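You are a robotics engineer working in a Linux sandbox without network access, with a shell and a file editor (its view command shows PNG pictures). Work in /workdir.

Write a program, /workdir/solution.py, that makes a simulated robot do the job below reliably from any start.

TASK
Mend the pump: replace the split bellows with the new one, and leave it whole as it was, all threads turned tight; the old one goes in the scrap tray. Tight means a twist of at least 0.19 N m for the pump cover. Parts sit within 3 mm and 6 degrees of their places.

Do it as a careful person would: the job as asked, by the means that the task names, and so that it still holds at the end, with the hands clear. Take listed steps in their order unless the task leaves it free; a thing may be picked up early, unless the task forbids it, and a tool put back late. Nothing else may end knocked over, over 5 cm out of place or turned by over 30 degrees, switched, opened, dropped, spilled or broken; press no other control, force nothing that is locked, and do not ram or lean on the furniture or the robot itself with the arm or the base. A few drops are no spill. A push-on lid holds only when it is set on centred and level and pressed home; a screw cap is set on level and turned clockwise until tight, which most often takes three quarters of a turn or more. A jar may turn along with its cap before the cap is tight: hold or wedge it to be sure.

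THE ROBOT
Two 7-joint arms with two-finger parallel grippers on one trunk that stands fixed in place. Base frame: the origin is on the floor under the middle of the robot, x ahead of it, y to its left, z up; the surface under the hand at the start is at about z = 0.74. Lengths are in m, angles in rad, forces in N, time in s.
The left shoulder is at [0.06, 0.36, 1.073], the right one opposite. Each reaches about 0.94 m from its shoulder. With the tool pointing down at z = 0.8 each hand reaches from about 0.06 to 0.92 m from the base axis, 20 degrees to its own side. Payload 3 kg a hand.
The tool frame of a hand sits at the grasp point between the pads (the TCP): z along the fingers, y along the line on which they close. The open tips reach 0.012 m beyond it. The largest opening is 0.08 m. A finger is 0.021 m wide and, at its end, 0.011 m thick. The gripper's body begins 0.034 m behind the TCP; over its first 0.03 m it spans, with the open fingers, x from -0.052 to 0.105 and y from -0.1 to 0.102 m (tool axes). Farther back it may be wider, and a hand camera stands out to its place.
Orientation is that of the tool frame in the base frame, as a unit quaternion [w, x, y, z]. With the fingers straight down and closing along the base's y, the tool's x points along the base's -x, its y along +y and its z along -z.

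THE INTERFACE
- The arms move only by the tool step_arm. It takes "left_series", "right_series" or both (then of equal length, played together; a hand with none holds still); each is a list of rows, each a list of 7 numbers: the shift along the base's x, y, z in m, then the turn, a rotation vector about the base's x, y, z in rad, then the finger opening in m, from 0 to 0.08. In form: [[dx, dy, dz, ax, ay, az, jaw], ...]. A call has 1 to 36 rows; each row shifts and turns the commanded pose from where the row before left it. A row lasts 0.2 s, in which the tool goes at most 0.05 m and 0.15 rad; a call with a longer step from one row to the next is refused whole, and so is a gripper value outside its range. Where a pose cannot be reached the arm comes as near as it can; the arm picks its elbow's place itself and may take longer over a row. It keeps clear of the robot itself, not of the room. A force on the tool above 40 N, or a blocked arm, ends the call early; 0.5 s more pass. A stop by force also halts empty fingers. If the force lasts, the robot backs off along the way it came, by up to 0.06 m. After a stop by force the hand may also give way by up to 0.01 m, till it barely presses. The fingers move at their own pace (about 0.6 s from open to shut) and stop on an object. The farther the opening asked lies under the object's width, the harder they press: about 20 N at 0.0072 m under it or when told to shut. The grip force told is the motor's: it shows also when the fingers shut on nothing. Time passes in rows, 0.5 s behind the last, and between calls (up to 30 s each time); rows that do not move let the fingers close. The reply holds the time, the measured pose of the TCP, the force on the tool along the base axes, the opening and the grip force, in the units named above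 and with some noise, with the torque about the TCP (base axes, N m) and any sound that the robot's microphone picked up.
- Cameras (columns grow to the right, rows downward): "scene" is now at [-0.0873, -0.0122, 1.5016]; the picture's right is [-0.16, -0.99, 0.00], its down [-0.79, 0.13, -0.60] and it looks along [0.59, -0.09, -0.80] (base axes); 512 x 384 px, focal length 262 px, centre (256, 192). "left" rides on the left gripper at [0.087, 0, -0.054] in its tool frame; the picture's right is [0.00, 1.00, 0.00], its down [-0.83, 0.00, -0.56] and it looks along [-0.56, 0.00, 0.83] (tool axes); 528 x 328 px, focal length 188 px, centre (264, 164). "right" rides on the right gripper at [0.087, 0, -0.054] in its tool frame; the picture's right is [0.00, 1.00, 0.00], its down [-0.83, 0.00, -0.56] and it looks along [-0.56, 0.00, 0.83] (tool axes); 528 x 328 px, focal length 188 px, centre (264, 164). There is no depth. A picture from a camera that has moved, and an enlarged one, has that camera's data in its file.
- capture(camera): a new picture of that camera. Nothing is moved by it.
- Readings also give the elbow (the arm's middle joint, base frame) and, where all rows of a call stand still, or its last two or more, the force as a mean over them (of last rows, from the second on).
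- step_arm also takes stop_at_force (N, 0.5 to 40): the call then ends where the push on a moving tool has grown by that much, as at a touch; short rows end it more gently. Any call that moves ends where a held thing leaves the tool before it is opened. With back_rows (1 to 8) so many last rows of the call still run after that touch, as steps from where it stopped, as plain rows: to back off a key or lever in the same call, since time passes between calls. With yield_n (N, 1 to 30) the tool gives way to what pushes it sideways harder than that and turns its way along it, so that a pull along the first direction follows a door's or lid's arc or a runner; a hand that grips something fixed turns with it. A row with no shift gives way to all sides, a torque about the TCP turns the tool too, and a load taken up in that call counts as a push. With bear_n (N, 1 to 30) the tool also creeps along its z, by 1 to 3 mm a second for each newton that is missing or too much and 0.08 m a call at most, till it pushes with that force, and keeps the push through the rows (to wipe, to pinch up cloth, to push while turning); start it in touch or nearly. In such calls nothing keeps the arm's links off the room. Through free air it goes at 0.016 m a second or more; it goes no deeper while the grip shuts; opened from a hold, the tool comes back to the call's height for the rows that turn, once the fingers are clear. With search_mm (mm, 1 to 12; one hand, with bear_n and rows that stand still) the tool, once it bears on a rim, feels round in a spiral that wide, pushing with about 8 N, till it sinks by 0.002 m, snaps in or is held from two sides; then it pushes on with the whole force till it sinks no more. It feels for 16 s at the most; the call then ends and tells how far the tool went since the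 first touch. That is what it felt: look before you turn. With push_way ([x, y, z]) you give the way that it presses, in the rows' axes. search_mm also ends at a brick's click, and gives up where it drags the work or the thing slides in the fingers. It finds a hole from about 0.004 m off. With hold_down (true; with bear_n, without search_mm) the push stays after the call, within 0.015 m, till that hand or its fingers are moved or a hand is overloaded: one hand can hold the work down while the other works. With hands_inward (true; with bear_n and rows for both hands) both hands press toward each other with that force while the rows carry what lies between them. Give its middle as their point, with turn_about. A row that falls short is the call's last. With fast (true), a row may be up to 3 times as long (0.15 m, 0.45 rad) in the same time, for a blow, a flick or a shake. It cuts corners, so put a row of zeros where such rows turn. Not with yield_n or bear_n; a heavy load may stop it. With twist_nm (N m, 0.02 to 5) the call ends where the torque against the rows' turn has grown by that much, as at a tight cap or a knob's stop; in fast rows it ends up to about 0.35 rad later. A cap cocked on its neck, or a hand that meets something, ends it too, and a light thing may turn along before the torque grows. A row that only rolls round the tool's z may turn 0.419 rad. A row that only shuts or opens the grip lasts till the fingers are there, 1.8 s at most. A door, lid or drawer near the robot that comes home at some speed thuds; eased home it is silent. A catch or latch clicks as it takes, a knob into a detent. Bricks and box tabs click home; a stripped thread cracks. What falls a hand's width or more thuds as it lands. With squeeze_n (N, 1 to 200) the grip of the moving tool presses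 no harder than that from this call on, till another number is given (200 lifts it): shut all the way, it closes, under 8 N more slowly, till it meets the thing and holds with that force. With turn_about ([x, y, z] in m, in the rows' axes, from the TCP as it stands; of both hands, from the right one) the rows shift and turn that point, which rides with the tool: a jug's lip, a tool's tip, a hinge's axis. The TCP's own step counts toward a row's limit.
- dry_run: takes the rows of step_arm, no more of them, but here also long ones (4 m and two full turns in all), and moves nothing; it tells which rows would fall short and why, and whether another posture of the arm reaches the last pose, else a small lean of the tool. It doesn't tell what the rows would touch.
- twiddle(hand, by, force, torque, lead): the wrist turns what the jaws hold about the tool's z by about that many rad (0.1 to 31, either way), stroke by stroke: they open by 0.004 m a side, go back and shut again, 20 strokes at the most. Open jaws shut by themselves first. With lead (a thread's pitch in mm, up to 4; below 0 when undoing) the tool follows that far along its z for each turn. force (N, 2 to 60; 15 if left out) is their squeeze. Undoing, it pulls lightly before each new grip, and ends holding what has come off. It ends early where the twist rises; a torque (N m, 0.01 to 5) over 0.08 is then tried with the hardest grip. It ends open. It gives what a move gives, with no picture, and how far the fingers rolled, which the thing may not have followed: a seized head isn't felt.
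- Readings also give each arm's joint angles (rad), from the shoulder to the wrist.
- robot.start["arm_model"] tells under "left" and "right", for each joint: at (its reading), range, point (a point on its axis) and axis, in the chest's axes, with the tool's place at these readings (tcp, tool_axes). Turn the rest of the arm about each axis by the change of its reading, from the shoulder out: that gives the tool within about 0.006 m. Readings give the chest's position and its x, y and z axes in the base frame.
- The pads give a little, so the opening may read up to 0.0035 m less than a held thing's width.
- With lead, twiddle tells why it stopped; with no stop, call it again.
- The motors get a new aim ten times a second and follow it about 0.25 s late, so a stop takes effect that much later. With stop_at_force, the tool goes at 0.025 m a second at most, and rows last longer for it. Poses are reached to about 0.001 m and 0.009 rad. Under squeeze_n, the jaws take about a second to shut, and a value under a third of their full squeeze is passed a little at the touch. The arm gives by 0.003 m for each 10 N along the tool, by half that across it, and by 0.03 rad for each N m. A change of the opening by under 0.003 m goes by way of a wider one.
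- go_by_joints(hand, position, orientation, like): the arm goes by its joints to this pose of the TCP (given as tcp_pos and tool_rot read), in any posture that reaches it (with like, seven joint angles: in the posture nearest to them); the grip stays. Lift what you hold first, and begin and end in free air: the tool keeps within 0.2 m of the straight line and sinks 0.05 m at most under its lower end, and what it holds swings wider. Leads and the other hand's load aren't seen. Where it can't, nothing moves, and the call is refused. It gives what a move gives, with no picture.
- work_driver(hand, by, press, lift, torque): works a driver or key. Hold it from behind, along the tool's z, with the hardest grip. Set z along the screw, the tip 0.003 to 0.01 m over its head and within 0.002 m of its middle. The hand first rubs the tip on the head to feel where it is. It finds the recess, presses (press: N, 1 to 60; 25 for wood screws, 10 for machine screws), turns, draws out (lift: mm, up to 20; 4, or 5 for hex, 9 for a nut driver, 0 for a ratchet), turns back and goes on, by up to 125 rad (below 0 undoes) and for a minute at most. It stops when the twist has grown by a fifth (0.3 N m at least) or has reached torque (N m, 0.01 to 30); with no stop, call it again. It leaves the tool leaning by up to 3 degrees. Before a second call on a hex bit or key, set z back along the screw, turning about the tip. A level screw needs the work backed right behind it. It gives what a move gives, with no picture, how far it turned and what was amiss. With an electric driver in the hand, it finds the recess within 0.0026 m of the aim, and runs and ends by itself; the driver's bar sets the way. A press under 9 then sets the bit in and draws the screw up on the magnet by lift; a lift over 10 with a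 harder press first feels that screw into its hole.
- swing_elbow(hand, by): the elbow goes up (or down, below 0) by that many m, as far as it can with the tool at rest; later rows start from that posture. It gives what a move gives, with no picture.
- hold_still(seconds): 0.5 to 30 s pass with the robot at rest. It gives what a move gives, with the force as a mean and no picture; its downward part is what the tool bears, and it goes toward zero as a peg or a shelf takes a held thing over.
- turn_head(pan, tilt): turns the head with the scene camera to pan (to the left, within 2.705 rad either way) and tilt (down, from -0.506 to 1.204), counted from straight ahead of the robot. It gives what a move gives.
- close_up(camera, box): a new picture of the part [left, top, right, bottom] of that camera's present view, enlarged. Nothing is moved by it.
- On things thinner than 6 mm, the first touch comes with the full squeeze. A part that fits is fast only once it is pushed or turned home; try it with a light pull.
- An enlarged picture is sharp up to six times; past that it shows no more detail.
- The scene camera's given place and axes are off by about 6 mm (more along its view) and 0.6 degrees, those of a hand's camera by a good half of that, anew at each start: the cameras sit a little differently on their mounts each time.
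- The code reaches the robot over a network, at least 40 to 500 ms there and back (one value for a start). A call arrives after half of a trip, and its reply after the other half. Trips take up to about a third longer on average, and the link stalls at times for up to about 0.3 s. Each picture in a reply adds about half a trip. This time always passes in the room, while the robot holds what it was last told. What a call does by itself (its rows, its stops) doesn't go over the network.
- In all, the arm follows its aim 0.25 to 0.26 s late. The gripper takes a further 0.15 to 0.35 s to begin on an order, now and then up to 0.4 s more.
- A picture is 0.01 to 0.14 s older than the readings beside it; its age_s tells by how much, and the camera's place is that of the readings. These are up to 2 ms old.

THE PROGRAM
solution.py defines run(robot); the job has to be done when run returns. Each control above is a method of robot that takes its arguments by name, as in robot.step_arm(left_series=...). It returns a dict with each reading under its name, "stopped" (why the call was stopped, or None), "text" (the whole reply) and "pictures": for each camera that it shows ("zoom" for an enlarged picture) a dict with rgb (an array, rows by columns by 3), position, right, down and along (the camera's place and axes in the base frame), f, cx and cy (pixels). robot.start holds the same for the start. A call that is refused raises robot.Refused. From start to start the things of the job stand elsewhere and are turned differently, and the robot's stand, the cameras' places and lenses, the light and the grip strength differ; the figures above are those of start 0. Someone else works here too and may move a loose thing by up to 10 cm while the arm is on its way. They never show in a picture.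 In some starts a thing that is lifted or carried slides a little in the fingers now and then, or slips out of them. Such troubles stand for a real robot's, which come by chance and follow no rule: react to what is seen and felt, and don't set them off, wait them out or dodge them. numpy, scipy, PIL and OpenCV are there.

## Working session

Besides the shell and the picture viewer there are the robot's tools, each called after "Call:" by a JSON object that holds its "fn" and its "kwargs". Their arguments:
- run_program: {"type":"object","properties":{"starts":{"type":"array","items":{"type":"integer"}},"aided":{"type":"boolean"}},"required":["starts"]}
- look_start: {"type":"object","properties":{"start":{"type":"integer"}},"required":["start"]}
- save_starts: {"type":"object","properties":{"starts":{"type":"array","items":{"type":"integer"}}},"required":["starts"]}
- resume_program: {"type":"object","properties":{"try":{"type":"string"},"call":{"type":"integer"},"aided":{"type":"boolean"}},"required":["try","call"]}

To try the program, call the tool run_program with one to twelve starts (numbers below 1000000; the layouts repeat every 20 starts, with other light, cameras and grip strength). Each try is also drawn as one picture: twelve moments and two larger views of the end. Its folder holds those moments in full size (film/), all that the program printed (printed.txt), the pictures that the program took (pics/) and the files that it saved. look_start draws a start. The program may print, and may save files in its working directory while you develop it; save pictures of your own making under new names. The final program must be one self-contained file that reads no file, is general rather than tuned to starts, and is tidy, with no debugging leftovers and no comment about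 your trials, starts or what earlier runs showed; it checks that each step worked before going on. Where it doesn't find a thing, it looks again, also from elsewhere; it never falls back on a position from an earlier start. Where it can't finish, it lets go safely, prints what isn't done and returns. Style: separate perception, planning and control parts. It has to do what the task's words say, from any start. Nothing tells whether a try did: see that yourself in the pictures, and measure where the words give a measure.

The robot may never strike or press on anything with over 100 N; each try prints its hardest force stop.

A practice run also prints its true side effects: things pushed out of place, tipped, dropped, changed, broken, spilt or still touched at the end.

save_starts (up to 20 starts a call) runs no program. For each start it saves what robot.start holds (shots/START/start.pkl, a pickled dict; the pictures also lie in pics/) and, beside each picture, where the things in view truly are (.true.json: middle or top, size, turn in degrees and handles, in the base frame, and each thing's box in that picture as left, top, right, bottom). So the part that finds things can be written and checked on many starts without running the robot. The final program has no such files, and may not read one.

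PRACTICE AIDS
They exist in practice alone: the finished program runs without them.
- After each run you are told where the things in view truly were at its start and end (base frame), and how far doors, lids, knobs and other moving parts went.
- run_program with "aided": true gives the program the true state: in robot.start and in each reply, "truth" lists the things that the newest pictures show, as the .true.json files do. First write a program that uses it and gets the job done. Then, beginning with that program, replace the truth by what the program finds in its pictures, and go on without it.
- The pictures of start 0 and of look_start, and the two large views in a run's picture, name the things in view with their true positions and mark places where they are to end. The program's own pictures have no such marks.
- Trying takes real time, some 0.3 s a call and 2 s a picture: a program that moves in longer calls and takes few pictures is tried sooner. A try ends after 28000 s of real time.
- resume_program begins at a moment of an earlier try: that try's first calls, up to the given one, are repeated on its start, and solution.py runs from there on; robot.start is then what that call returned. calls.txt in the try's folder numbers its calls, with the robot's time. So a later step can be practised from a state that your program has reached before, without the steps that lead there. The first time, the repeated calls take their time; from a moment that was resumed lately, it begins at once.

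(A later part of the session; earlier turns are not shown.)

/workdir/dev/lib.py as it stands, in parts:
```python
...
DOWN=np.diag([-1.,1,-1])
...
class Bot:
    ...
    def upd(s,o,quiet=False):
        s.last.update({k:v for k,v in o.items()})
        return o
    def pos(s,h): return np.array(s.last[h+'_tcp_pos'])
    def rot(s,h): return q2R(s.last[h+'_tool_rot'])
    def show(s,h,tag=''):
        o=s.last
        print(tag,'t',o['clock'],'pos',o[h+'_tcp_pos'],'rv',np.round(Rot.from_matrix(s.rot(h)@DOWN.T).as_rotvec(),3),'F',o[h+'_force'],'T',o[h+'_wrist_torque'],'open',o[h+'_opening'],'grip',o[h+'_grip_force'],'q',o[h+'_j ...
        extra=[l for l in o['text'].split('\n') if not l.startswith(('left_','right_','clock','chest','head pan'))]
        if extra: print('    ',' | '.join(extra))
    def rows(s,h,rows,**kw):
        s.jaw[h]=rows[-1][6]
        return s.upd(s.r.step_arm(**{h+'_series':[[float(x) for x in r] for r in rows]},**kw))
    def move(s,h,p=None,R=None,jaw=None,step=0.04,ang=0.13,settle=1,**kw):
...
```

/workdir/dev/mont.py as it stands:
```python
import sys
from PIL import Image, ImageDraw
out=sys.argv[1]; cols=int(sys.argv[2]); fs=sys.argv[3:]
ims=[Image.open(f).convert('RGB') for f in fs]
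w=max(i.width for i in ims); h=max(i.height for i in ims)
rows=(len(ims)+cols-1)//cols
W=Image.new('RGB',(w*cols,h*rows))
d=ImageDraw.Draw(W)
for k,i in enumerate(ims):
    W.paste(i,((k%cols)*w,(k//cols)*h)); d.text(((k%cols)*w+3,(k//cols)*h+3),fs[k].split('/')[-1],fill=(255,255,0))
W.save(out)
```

View /workdir/m2.png

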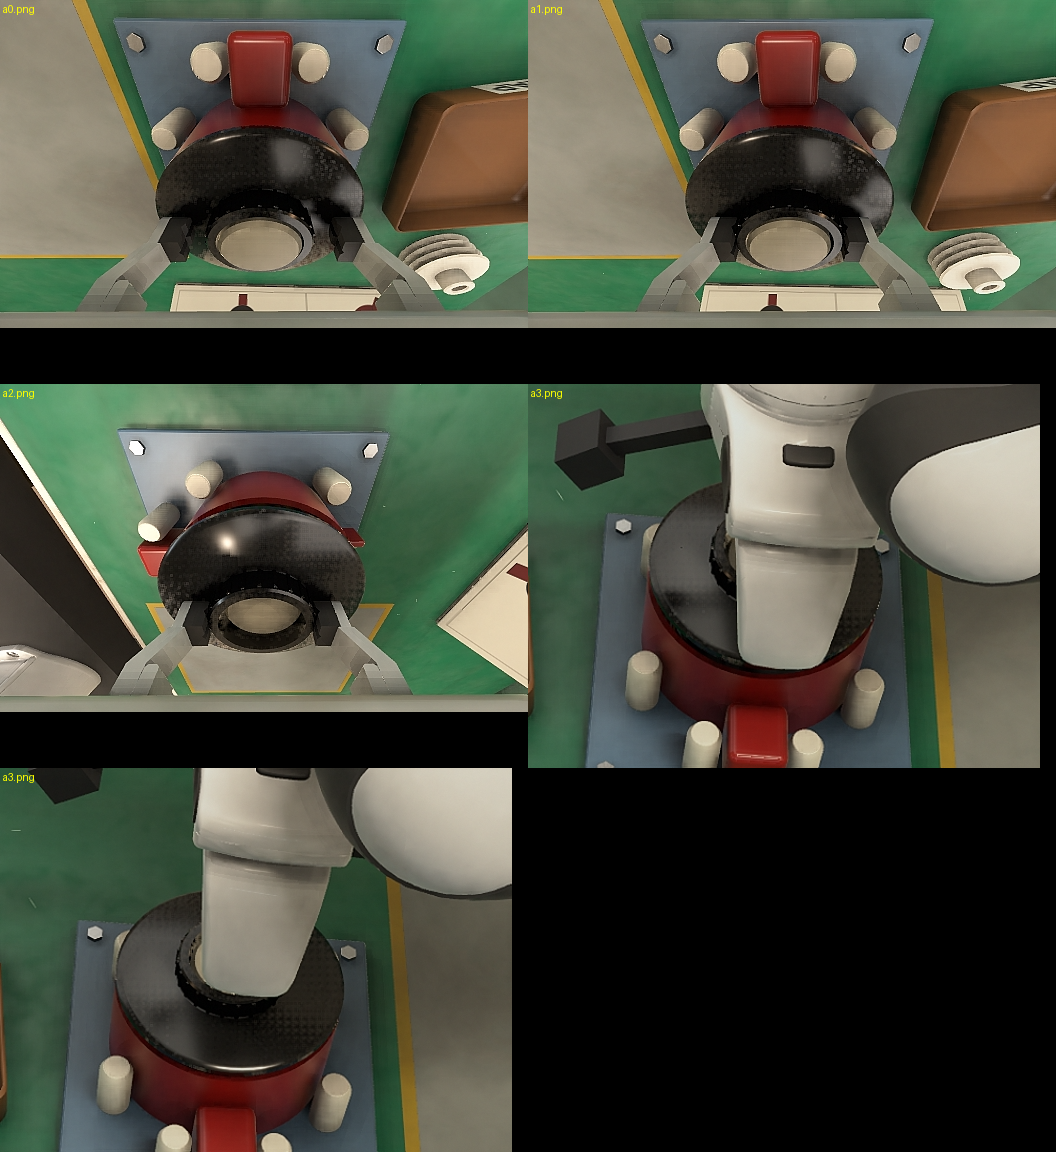

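```bash
cd /workdir; cat > dev/e5.py <<'EOF'
def run(robot):
    b=Bot(robot)
    P=np.array([0.43,-0.07,0.0])
    h='right'
    b.move('left',[0.5,0.4,1.1]); b.show('left')
    b.move(h,P+[0,0,0.9],DOWN); b.show(h)
    def s(t):
        print(t,b.last['clock'],b.pos(h),np.round(Rot.from_matrix(b.rot(h)@DOWN.T).as_rotvec(),3))
    for i in range(3):
        b.rows(h,[[0]*6+[0.08]]); s('zero')
    for ax in range(3):
        for sg in (1,-1):
            for i in range(6):
                r=[0]*6+[0.08]; r[ax]=sg*0.0005
                b.rows(h,[r]); s('ax%d %+d'%(ax,sg))
    for i in range(4):
        b.rows(h,[[0.01,0,0,0,0,0,0.08]]); s('+10')
    b.upd(robot.hold_still(seconds=2)); s('still')
    for i in range(4):
        b.rows(h,[[-0.01,0,0,0,0,0,0.08]]); s('-10')
    b.upd(robot.hold_still(seconds=2)); s('still')
    for i in range(5):
        b.move(h,P+[0,0,0.9],DOWN,settle=0); s('corr')
EOF
cat dev/lib.py dev/e5.py > solution.py
```

```text
(no output)
```

Call:
{"fn": "run_program", "kwargs": {"starts": [2], "aided": true}}

```text
start 2: the program ran to its end; ended at 55 s after 56 calls; force stops 0; side effects: none; picture: runs/006_start2/film.png
truly, at the start (base frame, m): new bellows middle [0.584, 0.165, 0.763], turned 28.0 degrees; pump button middle [0.43, -0.07, 0.818], turned -90.0 degrees; pump cover middle [0.43, -0.07, 0.814], turned -90.0 degrees; scrap tray top [0.427, 0.122, 0.744], turned -82.0 degrees; leaflet middle [0.774, -0.003, 0.873], turned -93.0 degrees; pump lid housing middle [0.42, -0.07, 0.779], turned -90.0 degrees; scrap tray middle [0.427, 0.122, 0.755], turned -82.0 degrees
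truly, at the end (base frame, m): new bellows middle [0.584, 0.165, 0.763], turned 28.0 degrees; pump button middle [0.43, -0.07, 0.818], turned -90.0 degrees; pump cover middle [0.43, -0.07, 0.814], turned -90.0 degrees; scrap tray top [0.427, 0.122, 0.744], turned -82.0 degrees; pump lid housing middle [0.42, -0.07, 0.779], turned -90.0 degrees; scrap tray middle [0.427, 0.122, 0.755], turned -82.0 degrees; leaflet middle [0.774, -0.003, 0.873], turned -93.0 degrees
93 -0.0719  0.8985] [0. 0. 0.]
ax0 +1 8.4 [ 0.4303 -0.0717  0.8996] [0. 0. 0.]
ax0 +1 9.3 [ 0.4303 -0.0706  0.8997] [0. 0. 0.]
ax0 +1 10.2 [ 0.4312 -0.0706  0.9005] [0. 0. 0.]
ax0 +1 11.0 [ 0.4311 -0.0706  0.9005] [0. 0. 0.]
ax0 +1 11.9 [ 0.4311 -0.0706  0.9005] [0. 0. 0.]
ax0 -1 12.8 [ 0.4312 -0.0707  0.8995] [0. 0. 0.]
ax0 -1 13.6 [ 0.4311 -0.0706  0.9008] [0. 0. 0.]
ax0 -1 14.5 [ 0.4301 -0.0709  0.9005] [0. 0. 0.]
ax0 -1 15.3 [ 0.43   -0.0708  0.8996] [0. 0. 0.]
ax0 -1 16.2 [ 0.43   -0.0708  0.8997] [0. 0. 0.]
ax0 -1 17.1 [ 0.4291 -0.071   0.8995] [0. 0. 0.]
ax1 +1 17.9 [ 0.4303 -0.0709  0.8997] [0. 0. 0.]
ax1 +1 18.8 [ 0.4302 -0.0709  0.8997] [0. 0. 0.]
ax1 +1 19.7 [ 0.4301 -0.0698  0.8996] [0. 0. 0.]
ax1 +1 20.6 [ 0.4303 -0.0684  0.8998] [0. 0. 0.]
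ax1 +1 21.4 [ 0.4299 -0.0684  0.9006] [0. 0. 0.]
ax1 +1 22.3 [ 0.4299 -0.0672  0.9006] [0. 0. 0.]
ax1 -1 23.1 [ 0.4311 -0.0684  0.9008] [0. 0. 0.]
ax1 -1 24.0 [ 0.4299 -0.0686  0.9005] [0. 0. 0.]
ax1 -1 24.9 [ 0.4291 -0.0696  0.9004] [0. 0. 0.]
ax1 -1 25.8 [ 0.4293 -0.0702  0.8997] [0. 0. 0.]
ax1 -1 26.6 [ 0.4295 -0.0707  0.9002] [0.    0.    0.002]
ax1 -1 27.5 [ 0.4294 -0.072   0.9003] [0.    0.    0.002]
ax2 +1 28.4 [ 0.4295 -0.0707  0.9013] [0. 0. 0.]
ax2 +1 29.2 [ 0.4304 -0.071   0.9013] [0. 0. 0.]
ax2 +1 30.1 [ 0.4303 -0.071   0.9013] [0. 0. 0.]
ax2 +1 31.0 [ 0.4303 -0.071   0.9013] [0. 0. 0.]
ax2 +1 31.8 [ 0.4305 -0.0708  0.9022] [0. 0. 0.]
ax2 +1 32.7 [ 0.4306 -0.0709  0.9033] [0. 0. 0.]
ax2 -1 33.6 [ 0.4302 -0.0708  0.9021] [0. 0. 0.]
ax2 -1 34.6 [ 0.4303 -0.0713  0.9018] [0. 0. 0.]
ax2 -1 35.5 [ 0.4303 -0.0712  0.9018] [0. 0. 0.]
ax2 -1 36.3 [ 0.4302 -0.0712  0.9018] [0. 0. 0.]
ax2 -1 37.2 [ 0.4304 -0.0702  0.9007] [0. 0. 0.]
ax2 -1 38.1 [ 0.4294 -0.0704  0.8999] [0. 0. 0.]
+10 38.9 [ 0.4385 -0.07    0.9003] [0. 0. 0.]
+10 39.8 [ 0.4479 -0.0687  0.9012] [0.    0.002 0.002]
+10 40.7 [ 0.4582 -0.0686  0.9008] [0.    0.    0.002]
+10 41.5 [ 0.4689 -0.0699  0.901 ] [0. 0. 0.]
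still 44.2 [ 0.4687 -0.0698  0.9009] [0. 0. 0.]
-10 45.1 [ 0.4589 -0.0701  0.9003] [0.    0.    0.002]
-10 45.9 [ 0.4486 -0.0702  0.9001] [ 0.    -0.002  0.   ]
-10 46.8 [ 0.4389 -0.0704  0.8994] [0. 0. 0.]
-10 47.7 [ 0.4303 -0.0707  0.899 ] [0. 0. 0.]
still 50.3 [ 0.4296 -0.0704  0.8991] [0. 0. 0.]
corr 51.2 [ 0.4299 -0.0703  0.9   ] [0. 0. 0.]
corr 52.1 [ 0.4299 -0.0703  0.9   ] [0. 0. 0.]
corr 52.9 [ 0.4296 -0.0694  0.9   ] [0. 0. 0.]
corr 53.8 [ 0.4296 -0.0694  0.8999] [0. 0. 0.]
corr 54.6 [ 0.4308 -0.0693  0.9013] [0. 0. 0.]
```

```bash
cd /workdir; cat > dev/lib.py <<'EOF'
import numpy as np, cv2, time, json, pickle
from scipy.spatial.transform import Rotation as Rot
from PIL import Image

def q2R(q): return Rot.from_quat([q[1],q[2],q[3],q[0]]).as_matrix()
def R2q(R):
    q=Rot.from_matrix(R).as_quat(); return [q[3],q[0],q[1],q[2]]
DOWN=np.diag([-1.,1,-1])
def Rz(a): return Rot.from_rotvec([0,0,a]).as_matrix()
def Ry(a): return Rot.from_rotvec([0,a,0]).as_matrix()
def Rx(a): return Rot.from_rotvec([a,0,0]).as_matrix()
def rv(R): return Rot.from_matrix(R).as_rotvec()
def proj(p,P):
    d=np.asarray(P,float)-p['position']
    z=d@p['along']
    return np.stack([p['cx']+p['f']*(d@p['right'])/z, p['cy']+p['f']*(d@p['down'])/z],-1)

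class Bot:
    def __init__(s,robot):
        s.r=robot; s.last=dict(robot.start); s.jaw={h:min(0.08,robot.start[h+'_opening']) for h in('left','right')}
        s.cp={};s.cR={}
        for h in s.jaw: s.sync(h)
    def sync(s,h): s.cp[h]=s.pos(h); s.cR[h]=s.rot(h)
    def upd(s,o):
        s.last.update(o)
        return o
    def pos(s,h): return np.array(s.last[h+'_tcp_pos'])
    def rot(s,h): return q2R(s.last[h+'_tool_rot'])
    def show(s,h,tag=''):
        o=s.last
        print(tag,'t',o['clock'],'p',o[h+'_tcp_pos'],'rv',np.round(rv(s.rot(h)@DOWN.T),3),'F',o[h+'_force'],'T',o[h+'_wrist_torque'],'op',o[h+'_opening'],'g',o[h+'_grip_force'],'q7',o[h+'_joint angles'][6],o.get('stopped') or '')
        extra=[l for l in o['text'].split('\n') if not l.startswith(('left_','right_','clock','chest','head pan','left joints allow','right joints allow'))]
        if extra: print('    ',' | '.join(extra))
    def rows(s,h,rows,**kw):
        s.jaw[h]=rows[-1][6]
        o=s.upd(s.r.step_arm(**{h+'_series':[[float(x) for x in r] for r in rows]},**kw))
        for r in rows:
            s.cp[h]=s.cp[h]+r[:3]; s.cR[h]=Rot.from_rotvec(r[3:6]).as_matrix()@s.cR[h]
        if o['stopped'] or 'out of reach' in o['text'] or 'bear_n' in kw or 'yield_n' in kw: s.sync(h)
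        return o
    def move(s,h,p=None,R=None,jaw=None,step=0.04,ang=0.13,settle=0,turn=None,**kw):
        d=np.zeros(3) if p is None else np.asarray(p)-s.cp[h]
        w=np.zeros(3) if R is None else rv(R@s.cR[h].T)
        if turn is not None: w=np.array([0,0,turn])
        j=s.jaw[h] if jaw is None else jaw
        n=max(1,int(np.ceil(max(np.linalg.norm(d)/step,np.linalg.norm(w)/ang))))
        rows=[list(d/n)+list(w/n)+[j]]*n+[[0]*6+[j]]*settle
        while rows:
            o=s.rows(h,rows[:36],**kw); rows=rows[36:]
            if o['stopped']: break
        return o
    def fine(s,h,p,R=None,tol=0.0005,n=5):
        s.move(h,p,R)
        for i in range(n):
            e=np.asarray(p)-s.pos(h)
            if np.abs(e[:2]).max()<tol and abs(e[2])<2*tol: break
            s.move(h,s.cp[h]+0.7*e)
    def grip(s,h,jaw,**kw):
        return s.rows(h,[[0]*6+[jaw]],**kw)
    def save(s,p,name):
        Image.fromarray(p['rgb']).save(name+'.png')
        q=dict(p); q['truth']=s.last.get('truth'); q['state']={k:v for k,v in s.last.items() if k.startswith(('left_','right_'))}
        pickle.dump(q,open(name+'.pkl','wb'))
    def cap(s,cam,name=None):
        o=s.upd(s.r.capture(camera=cam)); p=o['pictures'][cam]
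        if name: s.save(p,name)
        return p
    def zoom(s,cam,box,name=None):
        o=s.upd(s.r.close_up(camera=cam,box=[int(round(b)) for b in box])); p=o['pictures']['zoom']
        if name: s.save(p,name)
        return p
    def zoom_at(s,cam,pic,P,rad,name=None):
        c=proj(pic,P); z=(np.asarray(P)-pic['position'])@pic['along']; r=rad*pic['f']/z
        H,W=pic['rgb'].shape[:2]
        return s.zoom(cam,[max(0,c[0]-r),max(0,c[1]-r),min(W,c[0]+r),min(H,c[1]+r)],name)
    def truth(s,name):
        for th in s.last['truth']:
            if th['name']==name and 'centre' in th: return th
def pt(b,only=None):
    t=b.last['truth']
    for th in t:
        if only and not any(x in th['name'] for x in only): continue
        if 'centre' in th and th['name'] not in('leaflet','scrap tray','spare stopper'): print('     T',th['name'],th['centre'],th['size'],th['yaw'],th['tilt'],th['foot_top_z'])
EOF
cat > dev/e6.py <<'EOF'
def run(robot):
    b=Bot(robot)
    P=np.array([0.43,-0.07,0.0])
    h='right'
    b.move('left',[0.5,0.4,1.1])
    b.move(h,P+[0,0,0.9],DOWN)
    b.fine(h,P+[0,0,0.826]); b.show(h)
    for k in range(4):
        b.grip(h,0.0,squeeze_n=40); b.show(h,'grip')
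        for i in range(4):
            b.move(h,b.cp[h]+[0,0,0.003/8],turn=np.pi/4,ang=0.2,settle=2); b.show(h,'turn')
            b.cap(h); pt(b,['cover'])
        z=b.cp[h][2]
        b.move(h,b.cp[h]+[0,0,0.002],settle=3); b.show(h,'pull'); b.cap(h); pt(b,['cover'])
        if b.last[h+'_force'][2]>-2: break
        b.move(h,b.cp[h]-[0,0,0.002])
        b.grip(h,0.075)
        b.move(h,turn=-np.pi,ang=0.4); b.show(h,'back')
EOF
cat dev/lib.py dev/e6.py > solution.py
```

```text
(no output)
```

Call:
{"fn": "run_program", "kwargs": {"starts": [2], "aided": true}}

```text
start 2: the program ran to its end; ended at 34 s after 29 calls; force stops 0; side effects: pump cover is still touched; picture: runs/007_start2/film.png
truly, at the start (base frame, m): new bellows middle [0.584, 0.165, 0.763], turned 28.0 degrees; pump button middle [0.43, -0.07, 0.818], turned -90.0 degrees; pump cover middle [0.43, -0.07, 0.814], turned -90.0 degrees; scrap tray top [0.427, 0.122, 0.744], turned -82.0 degrees; leaflet middle [0.774, -0.003, 0.873], turned -93.0 degrees; pump lid housing middle [0.42, -0.07, 0.779], turned -90.0 degrees; scrap tray middle [0.427, 0.122, 0.755], turned -82.0 degrees
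truly, at the end (base frame, m): new bellows middle [0.584, 0.165, 0.763], turned 28.0 degrees; pump button middle [0.432, -0.069, 0.818], turned -89.0 degrees; pump cover middle [0.432, -0.07, 0.818], turned -90.0 degrees; scrap tray top [0.427, 0.122, 0.744], turned -82.0 degrees; pump lid housing middle [0.422, -0.07, 0.779], turned -89.0 degrees; scrap tray middle [0.427, 0.122, 0.755], turned -82.0 degrees; leaflet middle [0.774, -0.003, 0.873], turned -93.0 degrees
p 0.057 g 41.0 q7 0.787 
turn t 9.6 p [0.4301, -0.0686, 0.8261] rv [0.    0.    0.786] F [0.3, -0.7, -0.1] T [-0.01, 0.0, 0.05] op 0.057 g 41.2 q7 0.073 
     T pump cover [0.431, -0.068, 0.815] [0.12, 0.12, 0.026] -45.0 0 [0.801, 0.828]
turn t 11.7 p [0.4308, -0.0692, 0.8267] rv [-0.004  0.002  1.571] F [-0.5, -0.1, -2.5] T [0.0, -0.04, 0.0] op 0.057 g 40.9 q7 -0.637 
     T pump cover [0.431, -0.069, 0.816] [0.12, 0.12, 0.026] 0.0 0 [0.802, 0.829]
turn t 13.8 p [0.4311, -0.0686, 0.8284] rv [0.003 0.005 2.356] F [0.0, -0.2, -2.4] T [0.0, 0.02, 0.01] op 0.057 g 40.9 q7 -1.349 
     T pump cover [0.43, -0.068, 0.817] [0.12, 0.12, 0.026] 45.0 0 [0.804, 0.83]
turn t 15.9 p [0.4315, -0.0692, 0.8281] rv [-6.00e-03  3.00e-03  3.14e+00] F [-0.4, 0.5, -1.7] T [0.02, 0.01, 0.04] op 0.057 g 40.5 q7 -2.033 
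     T pump cover [0.431, -0.069, 0.817] [0.12, 0.12, 0.026] 90.0 0 [0.803, 0.83]
pull t 17.6 p [0.4302, -0.0682, 0.8299] rv [-6.000e-03  3.000e-03  3.138e+00] F [-0.6, 0.5, -2.7] T [0.0, -0.02, -0.04] op 0.057 g 41.1 q7 -2.037 
     T pump cover [0.43, -0.068, 0.819] [0.12, 0.12, 0.026] 90.0 0 [0.805, 0.832]
back t 22.2 p [0.4312, -0.0686, 0.8292] rv [ 0.002 -0.002 -0.012] F [-0.9, -0.4, -0.8] T [0.04, 0.04, -0.01] op 0.0749 g 0.2 q7 0.787 
grip t 24.0 p [0.4312, -0.0685, 0.8293] rv [ 0.    -0.002  0.   ] F [-0.1, -0.4, -0.5] T [0.0, -0.01, -0.01] op 0.0571 g 40.9 q7 0.778 
turn t 25.9 p [0.4318, -0.0681, 0.8296] rv [ 0.    -0.002  0.789] F [-1.3, -0.5, 3.6] T [0.0, 0.03, -0.01] op 0.0571 g 40.8 q7 0.054 
     T pump cover [0.431, -0.069, 0.817] [0.12, 0.12, 0.026] 135.0 0 [0.803, 0.83]
turn t 28.0 p [0.4311, -0.0682, 0.8303] rv [ 0.002 -0.002  1.576] F [-0.9, 0.3, 3.4] T [0.04, 0.01, -0.01] op 0.0571 g 41.0 q7 -0.665 
     T pump cover [0.431, -0.07, 0.817] [0.12, 0.12, 0.026] -180.0 0 [0.804, 0.83]
turn t 30.1 p [0.431, -0.069, 0.8308] rv [0.003 0.    2.358] F [-0.5, 1.6, 4.1] T [0.02, -0.01, 0.0] op 0.0571 g 40.6 q7 -1.37 
     T pump cover [0.432, -0.07, 0.818] [0.12, 0.12, 0.026] -135.0 0 [0.804, 0.831]
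turn t 32.2 p [0.4309, -0.0695, 0.8313] rv [-3.000e-03 -0.000e+00 -3.138e+00] F [-4.2, -4.3, 5.9] T [0.05, -0.02, 0.04] op 0.0571 g 40.6 q7 -2.053 
     T pump cover [0.432, -0.07, 0.818] [0.12, 0.12, 0.026] -90.0 0 [0.805, 0.832]
pull t 33.9 p [0.4309, -0.0695, 0.8314] rv [-3.000e-03 -3.000e-03 -3.138e+00] F [-3.0, -2.6, 2.5] T [-0.02, -0.05, 0.02] op 0.0571 g 40.8 q7 -2.053 
     T pump cover [0.432, -0.07, 0.818] [0.12, 0.12, 0.026] -90.0 0 [0.805, 0.832]
```

```bash
cd /workdir; cat runs/007_start2/printed.txt | cut -c1-200
```

```text
 t 5.8 p [0.4298, -0.0702, 0.8256] rv [0. 0. 0.] F [0.0, -1.1, 1.6] T [0.01, 0.01, -0.02] op 0.08 g 0.0 q7 0.787 
grip t 7.7 p [0.4296, -0.0703, 0.8256] rv [0. 0. 0.] F [-0.4, 0.7, -0.2] T [0.03, -0.03, -0.02] op 0.057 g 41.0 q7 0.787 
turn t 9.6 p [0.4301, -0.0686, 0.8261] rv [0.    0.    0.786] F [0.3, -0.7, -0.1] T [-0.01, 0.0, 0.05] op 0.057 g 41.2 q7 0.073 
     T pump cover [0.431, -0.068, 0.815] [0.12, 0.12, 0.026] -45.0 0 [0.801, 0.828]
turn t 11.7 p [0.4308, -0.0692, 0.8267] rv [-0.004  0.002  1.571] F [-0.5, -0.1, -2.5] T [0.0, -0.04, 0.0] op 0.057 g 40.9 q7 -0.637 
     T pump cover [0.431, -0.069, 0.816] [0.12, 0.12, 0.026] 0.0 0 [0.802, 0.829]
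turn t 13.8 p [0.4311, -0.0686, 0.8284] rv [0.003 0.005 2.356] F [0.0, -0.2, -2.4] T [0.0, 0.02, 0.01] op 0.057 g 40.9 q7 -1.349 
     T pump cover [0.43, -0.068, 0.817] [0.12, 0.12, 0.026] 45.0 0 [0.804, 0.83]
turn t 15.9 p [0.4315, -0.0692, 0.8281] rv [-6.00e-03  3.00e-03  3.14e+00] F [-0.4, 0.5, -1.7] T [0.02, 0.01, 0.04] op 0.057 g 40.5 q7 -2.033 
     T pump cover [0.431, -0.069, 0.817] [0.12, 0.12, 0.026] 90.0 0 [0.803, 0.83]
pull t 17.6 p [0.4302, -0.0682, 0.8299] rv [-6.000e-03  3.000e-03  3.138e+00] F [-0.6, 0.5, -2.7] T [0.0, -0.02, -0.04] op 0.057 g 41.1 q7 -2.037 
     T pump cover [0.43, -0.068, 0.819] [0.12, 0.12, 0.026] 90.0 0 [0.805, 0.832]
back t 22.2 p [0.4312, -0.0686, 0.8292] rv [ 0.002 -0.002 -0.012] F [-0.9, -0.4, -0.8] T [0.04, 0.04, -0.01] op 0.0749 g 0.2 q7 0.787 
grip t 24.0 p [0.4312, -0.0685, 0.8293] rv [ 0.    -0.002  0.   ] F [-0.1, -0.4, -0.5] T [0.0, -0.01, -0.01] op 0.0571 g 40.9 q7 0.778 
turn t 25.9 p [0.4318, -0.0681, 0.8296] rv [ 0.    -0.002  0.789] F [-1.3, -0.5, 3.6] T [0.0, 0.03, -0.01] op 0.0571 g 40.8 q7 0.054 
     T pump cover [0.431, -0.069, 0.817] [0.12, 0.12, 0.026] 135.0 0 [0.803, 0.83]
turn t 28.0 p [0.4311, -0.0682, 0.8303] rv [ 0.002 -0.002  1.576] F [-0.9, 0.3, 3.4] T [0.04, 0.01, -0.01] op 0.0571 g 41.0 q7 -0.665 
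     T pump cover [0.431, -0.07, 0.817] [0.12, 0.12, 0.026] -180.0 0 [0.804, 0.83]
turn t 30.1 p [0.431, -0.069, 0.8308] rv [0.003 0.    2.358] F [-0.5, 1.6, 4.1] T [0.02, -0.01, 0.0] op 0.0571 g 40.6 q7 -1.37 
     T pump cover [0.432, -0.07, 0.818] [0.12, 0.12, 0.026] -135.0 0 [0.804, 0.831]
turn t 32.2 p [0.4309, -0.0695, 0.8313] rv [-3.000e-03 -0.000e+00 -3.138e+00] F [-4.2, -4.3, 5.9] T [0.05, -0.02, 0.04] op 0.0571 g 40.6 q7 -2.053 
     T pump cover [0.432, -0.07, 0.818] [0.12, 0.12, 0.026] -90.0 0 [0.805, 0.832]
pull t 33.9 p [0.4309, -0.0695, 0.8314] rv [-3.000e-03 -3.000e-03 -3.138e+00] F [-3.0, -2.6, 2.5] T [-0.02, -0.05, 0.02] op 0.0571 g 40.8 q7 -2.053 
     T pump cover [0.432, -0.07, 0.818] [0.12, 0.12, 0.026] -90.0 0 [0.805, 0.832]
```

```bash
cd /workdir; cat >> dev/lib.py <<'EOF'
def weigh(b,h,tag='',sec=1.5):
    b.upd(b.r.hold_still(seconds=sec)); b.show(h,'weigh '+tag); return np.array(b.last[h+'_force'])
EOF
cat > dev/e7.py <<'EOF'
def run(robot):
    b=Bot(robot)
    P=np.array([0.43,-0.07,0.0])
    h='right'
    b.move('left',[0.5,0.4,1.1])
    b.move(h,P+[0,0,0.9],DOWN)
    b.fine(h,P+[0,0,0.826]); weigh(b,h,'empty')
    for k in range(3):
        b.grip(h,0.0,squeeze_n=30); b.show(h,'grip')
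        b.move(h,b.cp[h]+[0,0,0.002 if k<2 else 0.001],turn=np.pi,ang=0.3,settle=2); b.show(h,'turn')
        b.cap(h); pt(b,['cover','hous'])
        if k==2: break
        b.grip(h,0.075)
        b.move(h,turn=-np.pi,ang=0.4); b.show(h,'back')
    b.move(h,b.cp[h]+[0,0,0.004],step=0.002); weigh(b,h,'lifted'); b.cap(h); pt(b,['cover','hous'])
    b.move(h,b.cp[h]+[0,0,0.06],step=0.01); weigh(b,h,'lifted'); b.cap(h,'a0'); pt(b)
    b.move(h,turn=-np.pi,ang=0.3)
    b.move(h,[0.50,-0.37,0.9],DOWN); b.show(h)
    b.move(h,[0.50,-0.37,0.78],DOWN); b.show(h)
    b.move(h,[0.50,-0.37,0.75],DOWN,step=0.003,stop_at_force=4); b.show(h)
    b.grip(h,0.08); b.show(h)
    b.move(h,[0.50,-0.37,0.9],DOWN); b.show(h); b.cap(h,'a1'); pt(b)
    b.move(h,[0.45,-0.07,0.9],DOWN); b.show(h)
    p=b.cap(h,'a2'); pt(b)
    b.zoom_at(h,p,P+[0,0,0.81],0.07,'a3')
    b.move(h,[0.43,-0.07,0.85],DOWN)
    b.fine(h,P+[0,0,0.826]); b.cap(h,'a4')
    b.grip(h,0.0,squeeze_n=10); b.show(h,'grip button'); b.cap(h,'a5')
    b.move(h,b.cp[h]+[0,0,0.06],step=0.01); weigh(b,h,'lifted'); b.cap(h,'a6'); pt(b)
    p=b.cap('scene'); b.zoom_at('scene',p,P+[0,0,0.83],0.08,'a7'); pt(b)
    b.move(h,[0.40,-0.27,0.9],DOWN); b.show(h)
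    b.move(h,[0.40,-0.27,0.78],DOWN); b.show(h)
    b.move(h,[0.40,-0.27,0.75],DOWN,step=0.003,stop_at_force=4); b.show(h)
    b.grip(h,0.07); b.show(h)
    b.move(h,[0.40,-0.27,0.9],DOWN); b.show(h); b.cap(h,'a8'); pt(b)
    b.move(h,[0.45,-0.07,0.9],DOWN); b.show(h)
    p=b.cap(h,'a9'); pt(b)
    b.zoom_at(h,p,P+[0,0,0.80],0.07,'b0')
    b.zoom_at(h,p,P+[0,0,0.80],0.025,'b1')
    b.move(h,[0.45,-0.07,0.85],DOWN); b.show(h)
    p=b.cap(h); b.zoom_at(h,p,P+[0,0,0.81],0.025,'b2')
EOF
cat dev/lib.py dev/e7.py > solution.py
```

```text
(no output)
```

Call:
{"fn": "run_program", "kwargs": {"starts": [2], "aided": true}}

```text
start 2: the program crashed; ended at 56 s after 35 calls; force stops 0; side effects: none; picture: runs/008_start2/film.png
truly, at the start (base frame, m): new bellows middle [0.584, 0.165, 0.763], turned 28.0 degrees; pump button middle [0.43, -0.07, 0.818], turned -90.0 degrees; pump cover middle [0.43, -0.07, 0.814], turned -90.0 degrees; scrap tray top [0.427, 0.122, 0.744], turned -82.0 degrees; leaflet middle [0.774, -0.003, 0.873], turned -93.0 degrees; pump lid housing middle [0.42, -0.07, 0.779], turned -90.0 degrees; scrap tray middle [0.427, 0.122, 0.755], turned -82.0 degrees
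truly, at the end (base frame, m): new bellows middle [0.584, 0.165, 0.763], turned 28.0 degrees; pressure plate middle [0.432, -0.07, 0.792], turned -90.0 degrees; pump button middle [0.432, -0.07, 0.818], turned -90.0 degrees; pump cover middle [0.499, -0.37, 0.753], turned -103.0 degrees; scrap tray top [0.427, 0.122, 0.744], turned -82.0 degrees; spare stopper middle [0.4, -0.6, 0.755], turned 90.0 degrees; pump lid housing middle [0.422, -0.07, 0.779], turned -90.0 degrees; cream spares box left inner wall middle [0.407, -0.722, 0.741], turned to 0.0 degrees (shut 90.0, open 0.0); cream spares box left wall top middle [0.407, -0.754, 0.741], turned to 0.0 degrees (shut 90.0, open 0.0)
truly, parts that move: cream spares box left inner wall turns from 90 (shut) to 0 (open) degrees: 0 at the start, 0 to 0 on the way, 0 at the end; cream spares box left wall top turns from 90 (shut) to 0 (open) degrees: 0 at the start, 0 to 0 on the way, 0 at the end; cream spares box left back ear turns from 90 (shut) to 0 (open) degrees: 0 at the start, 0 to 0 on the way, 0 at the end; cream spares box left outer wall turns from 90 (shut) to 0 (open) degrees: -0 at the start, -0 to -0 on the way, -0 at the end; cream spares box left lid wing turns from 90 (shut) to 0 (open) degrees: 0 at the start, 0 to 0 on the way, 0 at the end
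7, 0.792] [0.092, 0.09, 0.014] -90.0 0 [0.785, 0.799]
     T pump button [0.432, -0.07, 0.818] [0.052, 0.051, 0.024] -90.0 0 [0.806, 0.83]
     T pump cover [0.432, -0.07, 0.881] [0.12, 0.12, 0.026] 80.0 0 [0.868, 0.895]
     T split bellows [0.432, -0.07, 0.778] [0.088, 0.088, 0.046] -90.0 0 [0.755, 0.801]
     T pump lid housing [0.422, -0.07, 0.779] [0.12, 0.168, 0.058] -90.0 0 [0.75, 0.808]
 t 50.0 p [0.5, -0.3713, 0.8987] rv [-0.004  0.004  0.   ] F [0.1, 0.5, -1.2] T [-0.07, -0.02, 0.0] op 0.0559 g 25.4 q7 -0.023 
 t 51.2 p [0.5016, -0.3709, 0.7819] rv [-0.004  0.002  0.   ] F [0.6, 0.1, -0.4] T [-0.01, -0.03, -0.03] op 0.0559 g 25.4 q7 0.216 
 t 53.0 p [0.5, -0.371, 0.771] rv [-0.004  0.002  0.   ] F [-0.6, 1.3, 1.5] T [0.04, -0.02, -0.02] op 0.0559 g 25.8 q7 0.234 stopped in row 5 (right hand): the force on the tool changed by as much as was asked; the commanded pose now lies on the row's line, as far along as the tool got
     stopped in row 5 (right hand): the force on the tool changed by as much as was asked; the commanded pose now lies on the row's line, as far along as the tool got
 t 54.3 p [0.5002, -0.3703, 0.7709] rv [-0.004  0.002  0.   ] F [0.2, 0.3, 0.6] T [-0.03, 0.0, 0.0] op 0.0795 g 0.1 q7 0.236 
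 t 55.7 p [0.498, -0.3671, 0.9011] rv [ 0.008 -0.004  0.002] F [-0.1, -0.1, -0.8] T [0.02, 0.02, 0.02] op 0.0795 g 0.0 q7 -0.04 
     T new bellows [0.584, 0.165, 0.763] [0.088, 0.088, 0.046] 28.0 0 [0.74, 0.786]
     T pump button [0.432, -0.07, 0.818] [0.052, 0.051, 0.024] -90.0 0 [0.806, 0.83]
     T pump cover [0.499, -0.37, 0.753] [0.12, 0.12, 0.026] -103.0 0 [0.74, 0.766]
     T pump lid housing [0.422, -0.07, 0.779] [0.12, 0.168, 0.058] -90.0 0 [0.75, 0.808]
Traceback (most recent call last):
  File "solution.py", line 107, in run
    b.move(h,[0.50,-0.37,0.9],DOWN); b.show(h); b.cap(h,'a1'); pt(b)
                                                               ~~^^^
  File "solution.py", line 83, in pt
    if 'centre' in th and th['name'] not in('leaflet','scrap tray','spare stopper'): print('     T',th['name'],th['centre'],th['size'],th['yaw'],th['tilt'],th['foot_top_z'])
                                                                                                                            ~~^^^^^^^^
KeyError: 'size'
```

```bash
cd /workdir/runs/008_start2; cat printed.txt | grep -v 'new bellows' | cut -c1-200;  python3 ../../dev/mont.py ../../m2.png 3 a[0-9].png b[0-9].png
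```

```text
weigh empty t 11.5 p [0.4304, -0.0701, 0.8257] rv [0. 0. 0.] F [0.1, -0.5, -0.1] T [-0.03, 0.0, 0.0] op 0.08 g 0.1 q7 0.785 
grip t 14.3 p [0.4304, -0.0702, 0.8257] rv [0. 0. 0.] F [0.2, 0.2, -0.1] T [-0.01, 0.01, 0.01] op 0.0572 g 23.9 q7 0.785 
turn t 17.6 p [0.4306, -0.0701, 0.8276] rv [ 3.000e-03 -0.000e+00 -3.142e+00] F [-0.5, -1.1, 0.0] T [-0.01, 0.04, -0.01] op 0.0572 g 23.8 q7 -2.037 
     T pump cover [0.431, -0.07, 0.816] [0.12, 0.12, 0.026] 90.0 0 [0.803, 0.83]
     T pump lid housing [0.421, -0.07, 0.779] [0.12, 0.168, 0.058] -89.0 0 [0.75, 0.808]
back t 21.2 p [0.4307, -0.0702, 0.8277] rv [ 0.002  0.002 -0.006] F [0.8, 0.0, 0.3] T [0.0, 0.0, 0.02] op 0.0753 g 0.1 q7 0.778 
grip t 24.1 p [0.4309, -0.0706, 0.8277] rv [ 0.002  0.002 -0.004] F [-0.5, -0.1, 0.3] T [-0.01, 0.03, 0.0] op 0.0564 g 23.2 q7 0.775 
turn t 27.4 p [0.4301, -0.0701, 0.8297] rv [ 3.000e-03 -3.000e-03 -3.142e+00] F [0.0, -0.4, -0.6] T [0.03, 0.01, -0.01] op 0.0564 g 23.1 q7 -2.039 
     T pump cover [0.43, -0.07, 0.818] [0.12, 0.12, 0.026] -99.0 0 [0.805, 0.831]
     T pump lid housing [0.42, -0.07, 0.779] [0.12, 0.168, 0.058] -89.0 0 [0.75, 0.808]
back t 31.2 p [0.431, -0.0703, 0.8301] rv [ 0.004  0.004 -0.008] F [-0.3, 0.3, 0.1] T [0.02, -0.01, 0.0] op 0.0745 g 0.0 q7 0.775 
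grip t 33.1 p [0.4309, -0.07, 0.8301] rv [ 0.004  0.004 -0.002] F [0.4, 0.8, -0.1] T [-0.03, 0.05, 0.0] op 0.0562 g 27.9 q7 0.771 
turn t 36.3 p [0.4305, -0.0701, 0.8315] rv [ 3.000e-03 -0.000e+00 -3.142e+00] F [-0.6, 0.2, -0.6] T [0.01, -0.01, 0.0] op 0.0562 g 27.4 q7 -2.047 
     T pump cover [0.431, -0.07, 0.819] [0.12, 0.12, 0.026] 80.0 0 [0.806, 0.833]
     T pump lid housing [0.421, -0.07, 0.779] [0.12, 0.168, 0.058] -90.0 0 [0.75, 0.808]
weigh lifted t 40.0 p [0.4315, -0.0702, 0.8344] rv [ 3.000e-03 -0.000e+00 -3.142e+00] F [-0.2, 0.3, -0.4] T [0.0, 0.03, 0.04] op 0.0562 g 27.3 q7 -2.054 
     T pump cover [0.432, -0.07, 0.822] [0.12, 0.12, 0.026] 80.0 0 [0.809, 0.836]
     T pump lid housing [0.422, -0.07, 0.779] [0.12, 0.168, 0.058] -90.0 0 [0.75, 0.808]
weigh lifted t 44.3 p [0.4317, -0.0697, 0.8935] rv [ 3.000e-03 -0.000e+00 -3.142e+00] F [-0.8, 0.2, -0.5] T [0.01, 0.03, 0.01] op 0.0562 g 27.5 q7 -2.267 
     T pressure plate [0.432, -0.07, 0.792] [0.092, 0.09, 0.014] -90.0 0 [0.785, 0.799]
     T pump button [0.432, -0.07, 0.818] [0.052, 0.051, 0.024] -90.0 0 [0.806, 0.83]
     T pump cover [0.432, -0.07, 0.881] [0.12, 0.12, 0.026] 80.0 0 [0.868, 0.895]
     T split bellows [0.432, -0.07, 0.778] [0.088, 0.088, 0.046] -90.0 0 [0.755, 0.801]
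     T pump lid housing [0.422, -0.07, 0.779] [0.12, 0.168, 0.058] -90.0 0 [0.75, 0.808]
 t 50.0 p [0.5, -0.3713, 0.8987] rv [-0.004  0.004  0.   ] F [0.1, 0.5, -1.2] T [-0.07, -0.02, 0.0] op 0.0559 g 25.4 q7 -0.023 
 t 51.2 p [0.5016, -0.3709, 0.7819] rv [-0.004  0.002  0.   ] F [0.6, 0.1, -0.4] T [-0.01, -0.03, -0.03] op 0.0559 g 25.4 q7 0.216 
 t 53.0 p [0.5, -0.371, 0.771] rv [-0.004  0.002  0.   ] F [-0.6, 1.3, 1.5] T [0.04, -0.02, -0.02] op 0.0559 g 25.8 q7 0.234 stopped in row 5 (right hand): the force on the tool changed by as much as 
     stopped in row 5 (right hand): the force on the tool changed by as much as was asked; the commanded pose now lies on the row's line, as far along as the tool got
 t 54.3 p [0.5002, -0.3703, 0.7709] rv [-0.004  0.002  0.   ] F [0.2, 0.3, 0.6] T [-0.03, 0.0, 0.0] op 0.0795 g 0.1 q7 0.236 
 t 55.7 p [0.498, -0.3671, 0.9011] rv [ 0.008 -0.004  0.002] F [-0.1, -0.1, -0.8] T [0.02, 0.02, 0.02] op 0.0795 g 0.0 q7 -0.04 
     T pump button [0.432, -0.07, 0.818] [0.052, 0.051, 0.024] -90.0 0 [0.806, 0.83]
     T pump cover [0.499, -0.37, 0.753] [0.12, 0.12, 0.026] -103.0 0 [0.74, 0.766]
     T pump lid housing [0.422, -0.07, 0.779] [0.12, 0.168, 0.058] -90.0 0 [0.75, 0.808]
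Traceback (most recent call last):
  File "solution.py", line 107, in run
    b.move(h,[0.50,-0.37,0.9],DOWN); b.show(h); b.cap(h,'a1'); pt(b)
                                                               ~~^^^
  File "solution.py", line 83, in pt
    if 'centre' in th and th['name'] not in('leaflet','scrap tray','spare stopper'): print('     T',th['name'],th['centre'],th['size'],th['yaw'],th['tilt'],th['foot_top_z'])
                                                                                                                            ~~^^^^^^^^
KeyError: 'size'Traceback (most recent call last):
  File "/workdir/runs/008_start2/../../dev/mont.py", line 4, in <module>
    ims=[Image.open(f).convert('RGB') for f in fs]
         ~~~~~~~~~~^^^
    fp = builtins.open(filename, "rb")
FileNotFoundError: [Errno 2] No such file or directory: 'b[0-9].png'
```

View /workdir/m2.png

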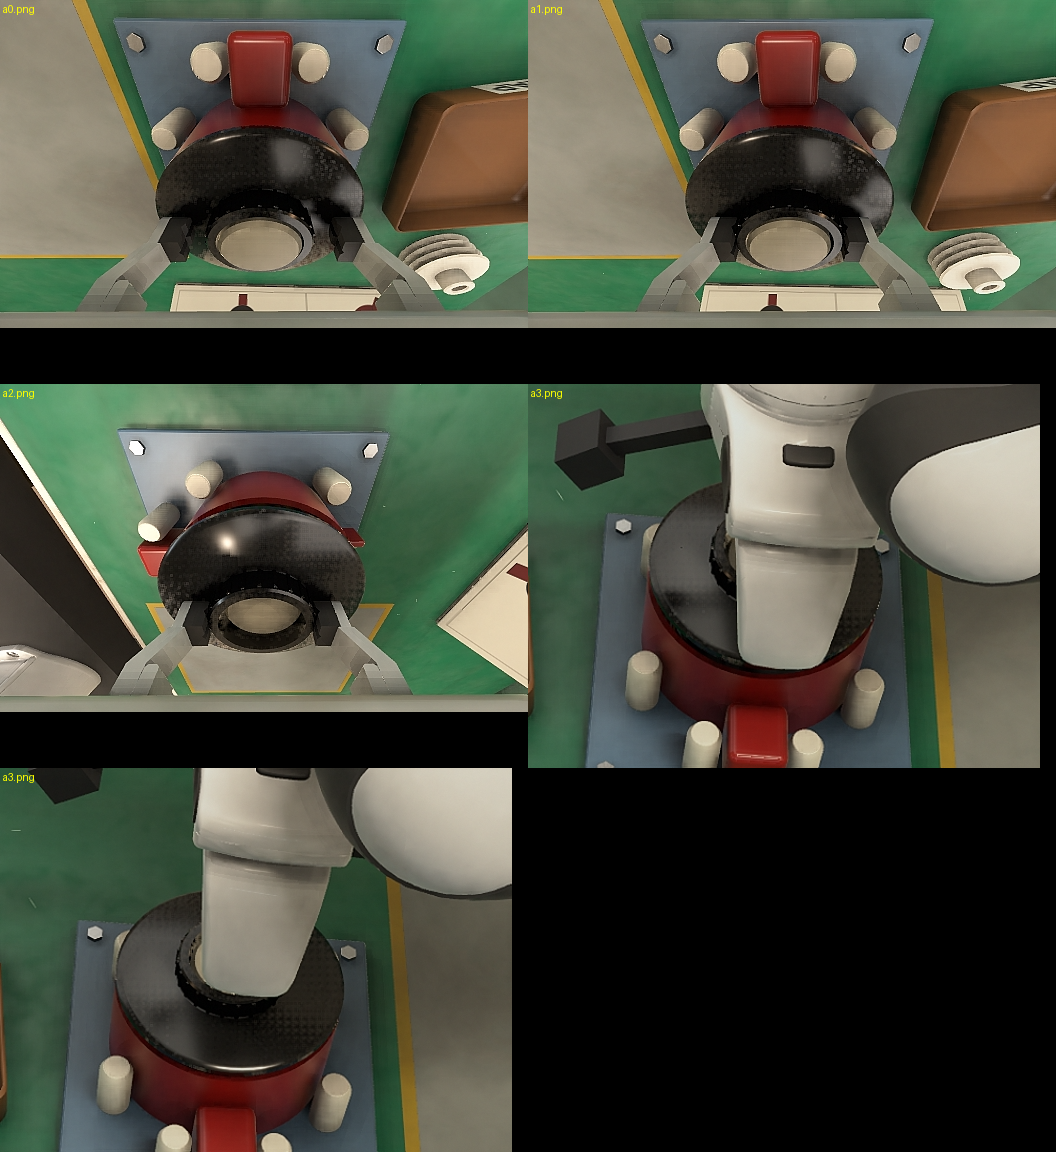

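```bash
cd /workdir; sed -i "s/if 'centre' in th and th\['name'\] not in('leaflet','scrap tray','spare stopper')/if 'centre' in th and 'size' in th and 'cream' not in th['name'] and th['name'] not in('leaflet','scrap tray','spare stopper')/" dev/lib.py; sed -i "s/o.get('stopped') or '')/(o.get('stopped') or '')[:20])/" dev/lib.py; cat dev/lib.py dev/e7.py > solution.py
```

```text
(no output)
```

Call:
{"fn": "run_program", "kwargs": {"starts": [2], "aided": true}}

```text
start 2: the program ran to its end; ended at 86 s after 63 calls; force stops 0; side effects: none; picture: runs/009_start2/film.png
truly, at the start (base frame, m): new bellows middle [0.584, 0.165, 0.763], turned 28.0 degrees; pump button middle [0.43, -0.07, 0.818], turned -90.0 degrees; pump cover middle [0.43, -0.07, 0.814], turned -90.0 degrees; scrap tray top [0.427, 0.122, 0.744], turned -82.0 degrees; leaflet middle [0.774, -0.003, 0.873], turned -93.0 degrees; pump lid housing middle [0.42, -0.07, 0.779], turned -90.0 degrees; scrap tray middle [0.427, 0.122, 0.755], turned -82.0 degrees
truly, at the end (base frame, m): new bellows middle [0.584, 0.165, 0.763], turned 28.0 degrees; pressure plate middle [0.431, -0.07, 0.792], turned -89.0 degrees; vent valve middle [0.431, -0.07, 0.807], turned -89.0 degrees; valve spring middle [0.431, -0.07, 0.814], turned -89.0 degrees; pump button middle [0.402, -0.268, 0.752], turned -89.0 degrees; pump cover middle [0.5, -0.371, 0.753], turned -97.0 degrees; split bellows middle [0.431, -0.07, 0.778], turned -89.0 degrees; scrap tray top [0.427, 0.122, 0.744], turned -82.0 degrees; pump lid housing middle [0.421, -0.07, 0.779], turned -89.0 degrees; scrap tray middle [0.427, 0.122, 0.755], turned -82.0 degrees; leaflet middle [0.774, -0.003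, 0.873], turned -93.0 degrees
truly, parts that move: cream spares box left inner wall turns from 90 (shut) to 0 (open) degrees: 0 at the start, 0 to 0 on the way, 0 at the end; cream spares box left wall top turns from 90 (shut) to 0 (open) degrees: 0 at the start, 0 to 0 on the way, 0 at the end; cream spares box left back ear turns from 90 (shut) to 0 (open) degrees: 0 at the start, 0 to 0 on the way, 0 at the end; cream spares box left outer wall turns from 90 (shut) to 0 (open) degrees: -0 at the start, -0 to -0 on the way, -0 at the end; cream spares box left lid wing turns from 90 (shut) to 0 (open) degrees: 0 at the start, 0 to 0 on the way, 0 at the end
 0.058] -89.0 0 [0.75, 0.808]
 t 74.4 p [0.3976, -0.269, 0.8978] rv [ 0.008  0.    -0.002] F [-0.3, 0.6, -0.3] T [-0.02, -0.05, -0.04] op 0.0437 g 10.7 q7 0.075 
 t 75.8 p [0.3996, -0.2709, 0.7788] rv [ 0.002  0.002 -0.002] F [-0.5, 0.0, 0.0] T [0.03, -0.02, 0.03] op 0.0437 g 10.9 q7 0.642 
 t 78.5 p [0.4008, -0.2682, 0.7597] rv [ 0.004  0.    -0.002] F [0.4, 0.2, -0.7] T [-0.03, 0.01, 0.01] op 0.0437 g 10.7 q7 0.759 stopped in row 10 (r
     stopped in row 10 (right hand): the force on the tool changed by as much as was asked; the commanded pose now lies on the row's line, as far along as the tool got
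 t 79.7 p [0.4008, -0.2682, 0.7597] rv [ 0.004  0.    -0.002] F [0.1, -0.7, 0.7] T [-0.03, 0.03, 0.02] op 0.0695 g 0.1 q7 0.759 
 t 81.4 p [0.3999, -0.2676, 0.8967] rv [-0.004  0.004 -0.002] F [-0.1, -0.3, -0.2] T [0.0, 0.01, -0.03] op 0.0695 g 0.2 q7 0.028 
     T new bellows [0.584, 0.165, 0.763] [0.088, 0.088, 0.046] 28.0 0 [0.74, 0.786]
     T pressure plate [0.431, -0.07, 0.792] [0.092, 0.09, 0.014] -89.0 0 [0.785, 0.799]
     T vent valve [0.431, -0.07, 0.807] [0.024, 0.024, 0.029] -89.0 0 [0.793, 0.822]
     T valve spring [0.431, -0.07, 0.814] [0.014, 0.013, 0.02] -89.0 0 [0.804, 0.824]
     T pump button [0.402, -0.268, 0.752] [0.052, 0.051, 0.024] -89.0 0 [0.74, 0.764]
     T pump cover [0.5, -0.371, 0.753] [0.12, 0.12, 0.026] -97.0 0 [0.74, 0.766]
     T split bellows [0.431, -0.07, 0.778] [0.088, 0.088, 0.046] -89.0 0 [0.755, 0.801]
     T pump lid housing [0.421, -0.07, 0.779] [0.12, 0.168, 0.058] -89.0 0 [0.75, 0.808]
 t 83.6 p [0.4491, -0.0684, 0.9022] rv [-0.008  0.006 -0.002] F [0.2, -0.2, -0.3] T [0.0, 0.02, 0.0] op 0.0695 g 0.0 q7 0.808 
     T new bellows [0.584, 0.165, 0.763] [0.088, 0.088, 0.046] 28.0 0 [0.74, 0.786]
     T pressure plate [0.431, -0.07, 0.792] [0.092, 0.09, 0.014] -89.0 0 [0.785, 0.799]
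     T vent valve [0.431, -0.07, 0.807] [0.024, 0.024, 0.029] -89.0 0 [0.793, 0.822]
     T valve spring [0.431, -0.07, 0.814] [0.014, 0.013, 0.02] -89.0 0 [0.804, 0.824]
     T pump button [0.402, -0.268, 0.752] [0.052, 0.051, 0.024] -89.0 0 [0.74, 0.764]
     T pump cover [0.5, -0.371, 0.753] [0.12, 0.12, 0.026] -97.0 0 [0.74, 0.766]
     T split bellows [0.431, -0.07, 0.778] [0.088, 0.088, 0.046] -89.0 0 [0.755, 0.801]
     T pump lid housing [0.421, -0.07, 0.779] [0.12, 0.168, 0.058] -89.0 0 [0.75, 0.808]
 t 85.8 p [0.4478, -0.0669, 0.8506] rv [-0.006  0.004  0.   ] F [-0.7, -0.1, 0.5] T [0.0, -0.02, -0.01] op 0.0695 g 0.1 q7 0.962
```

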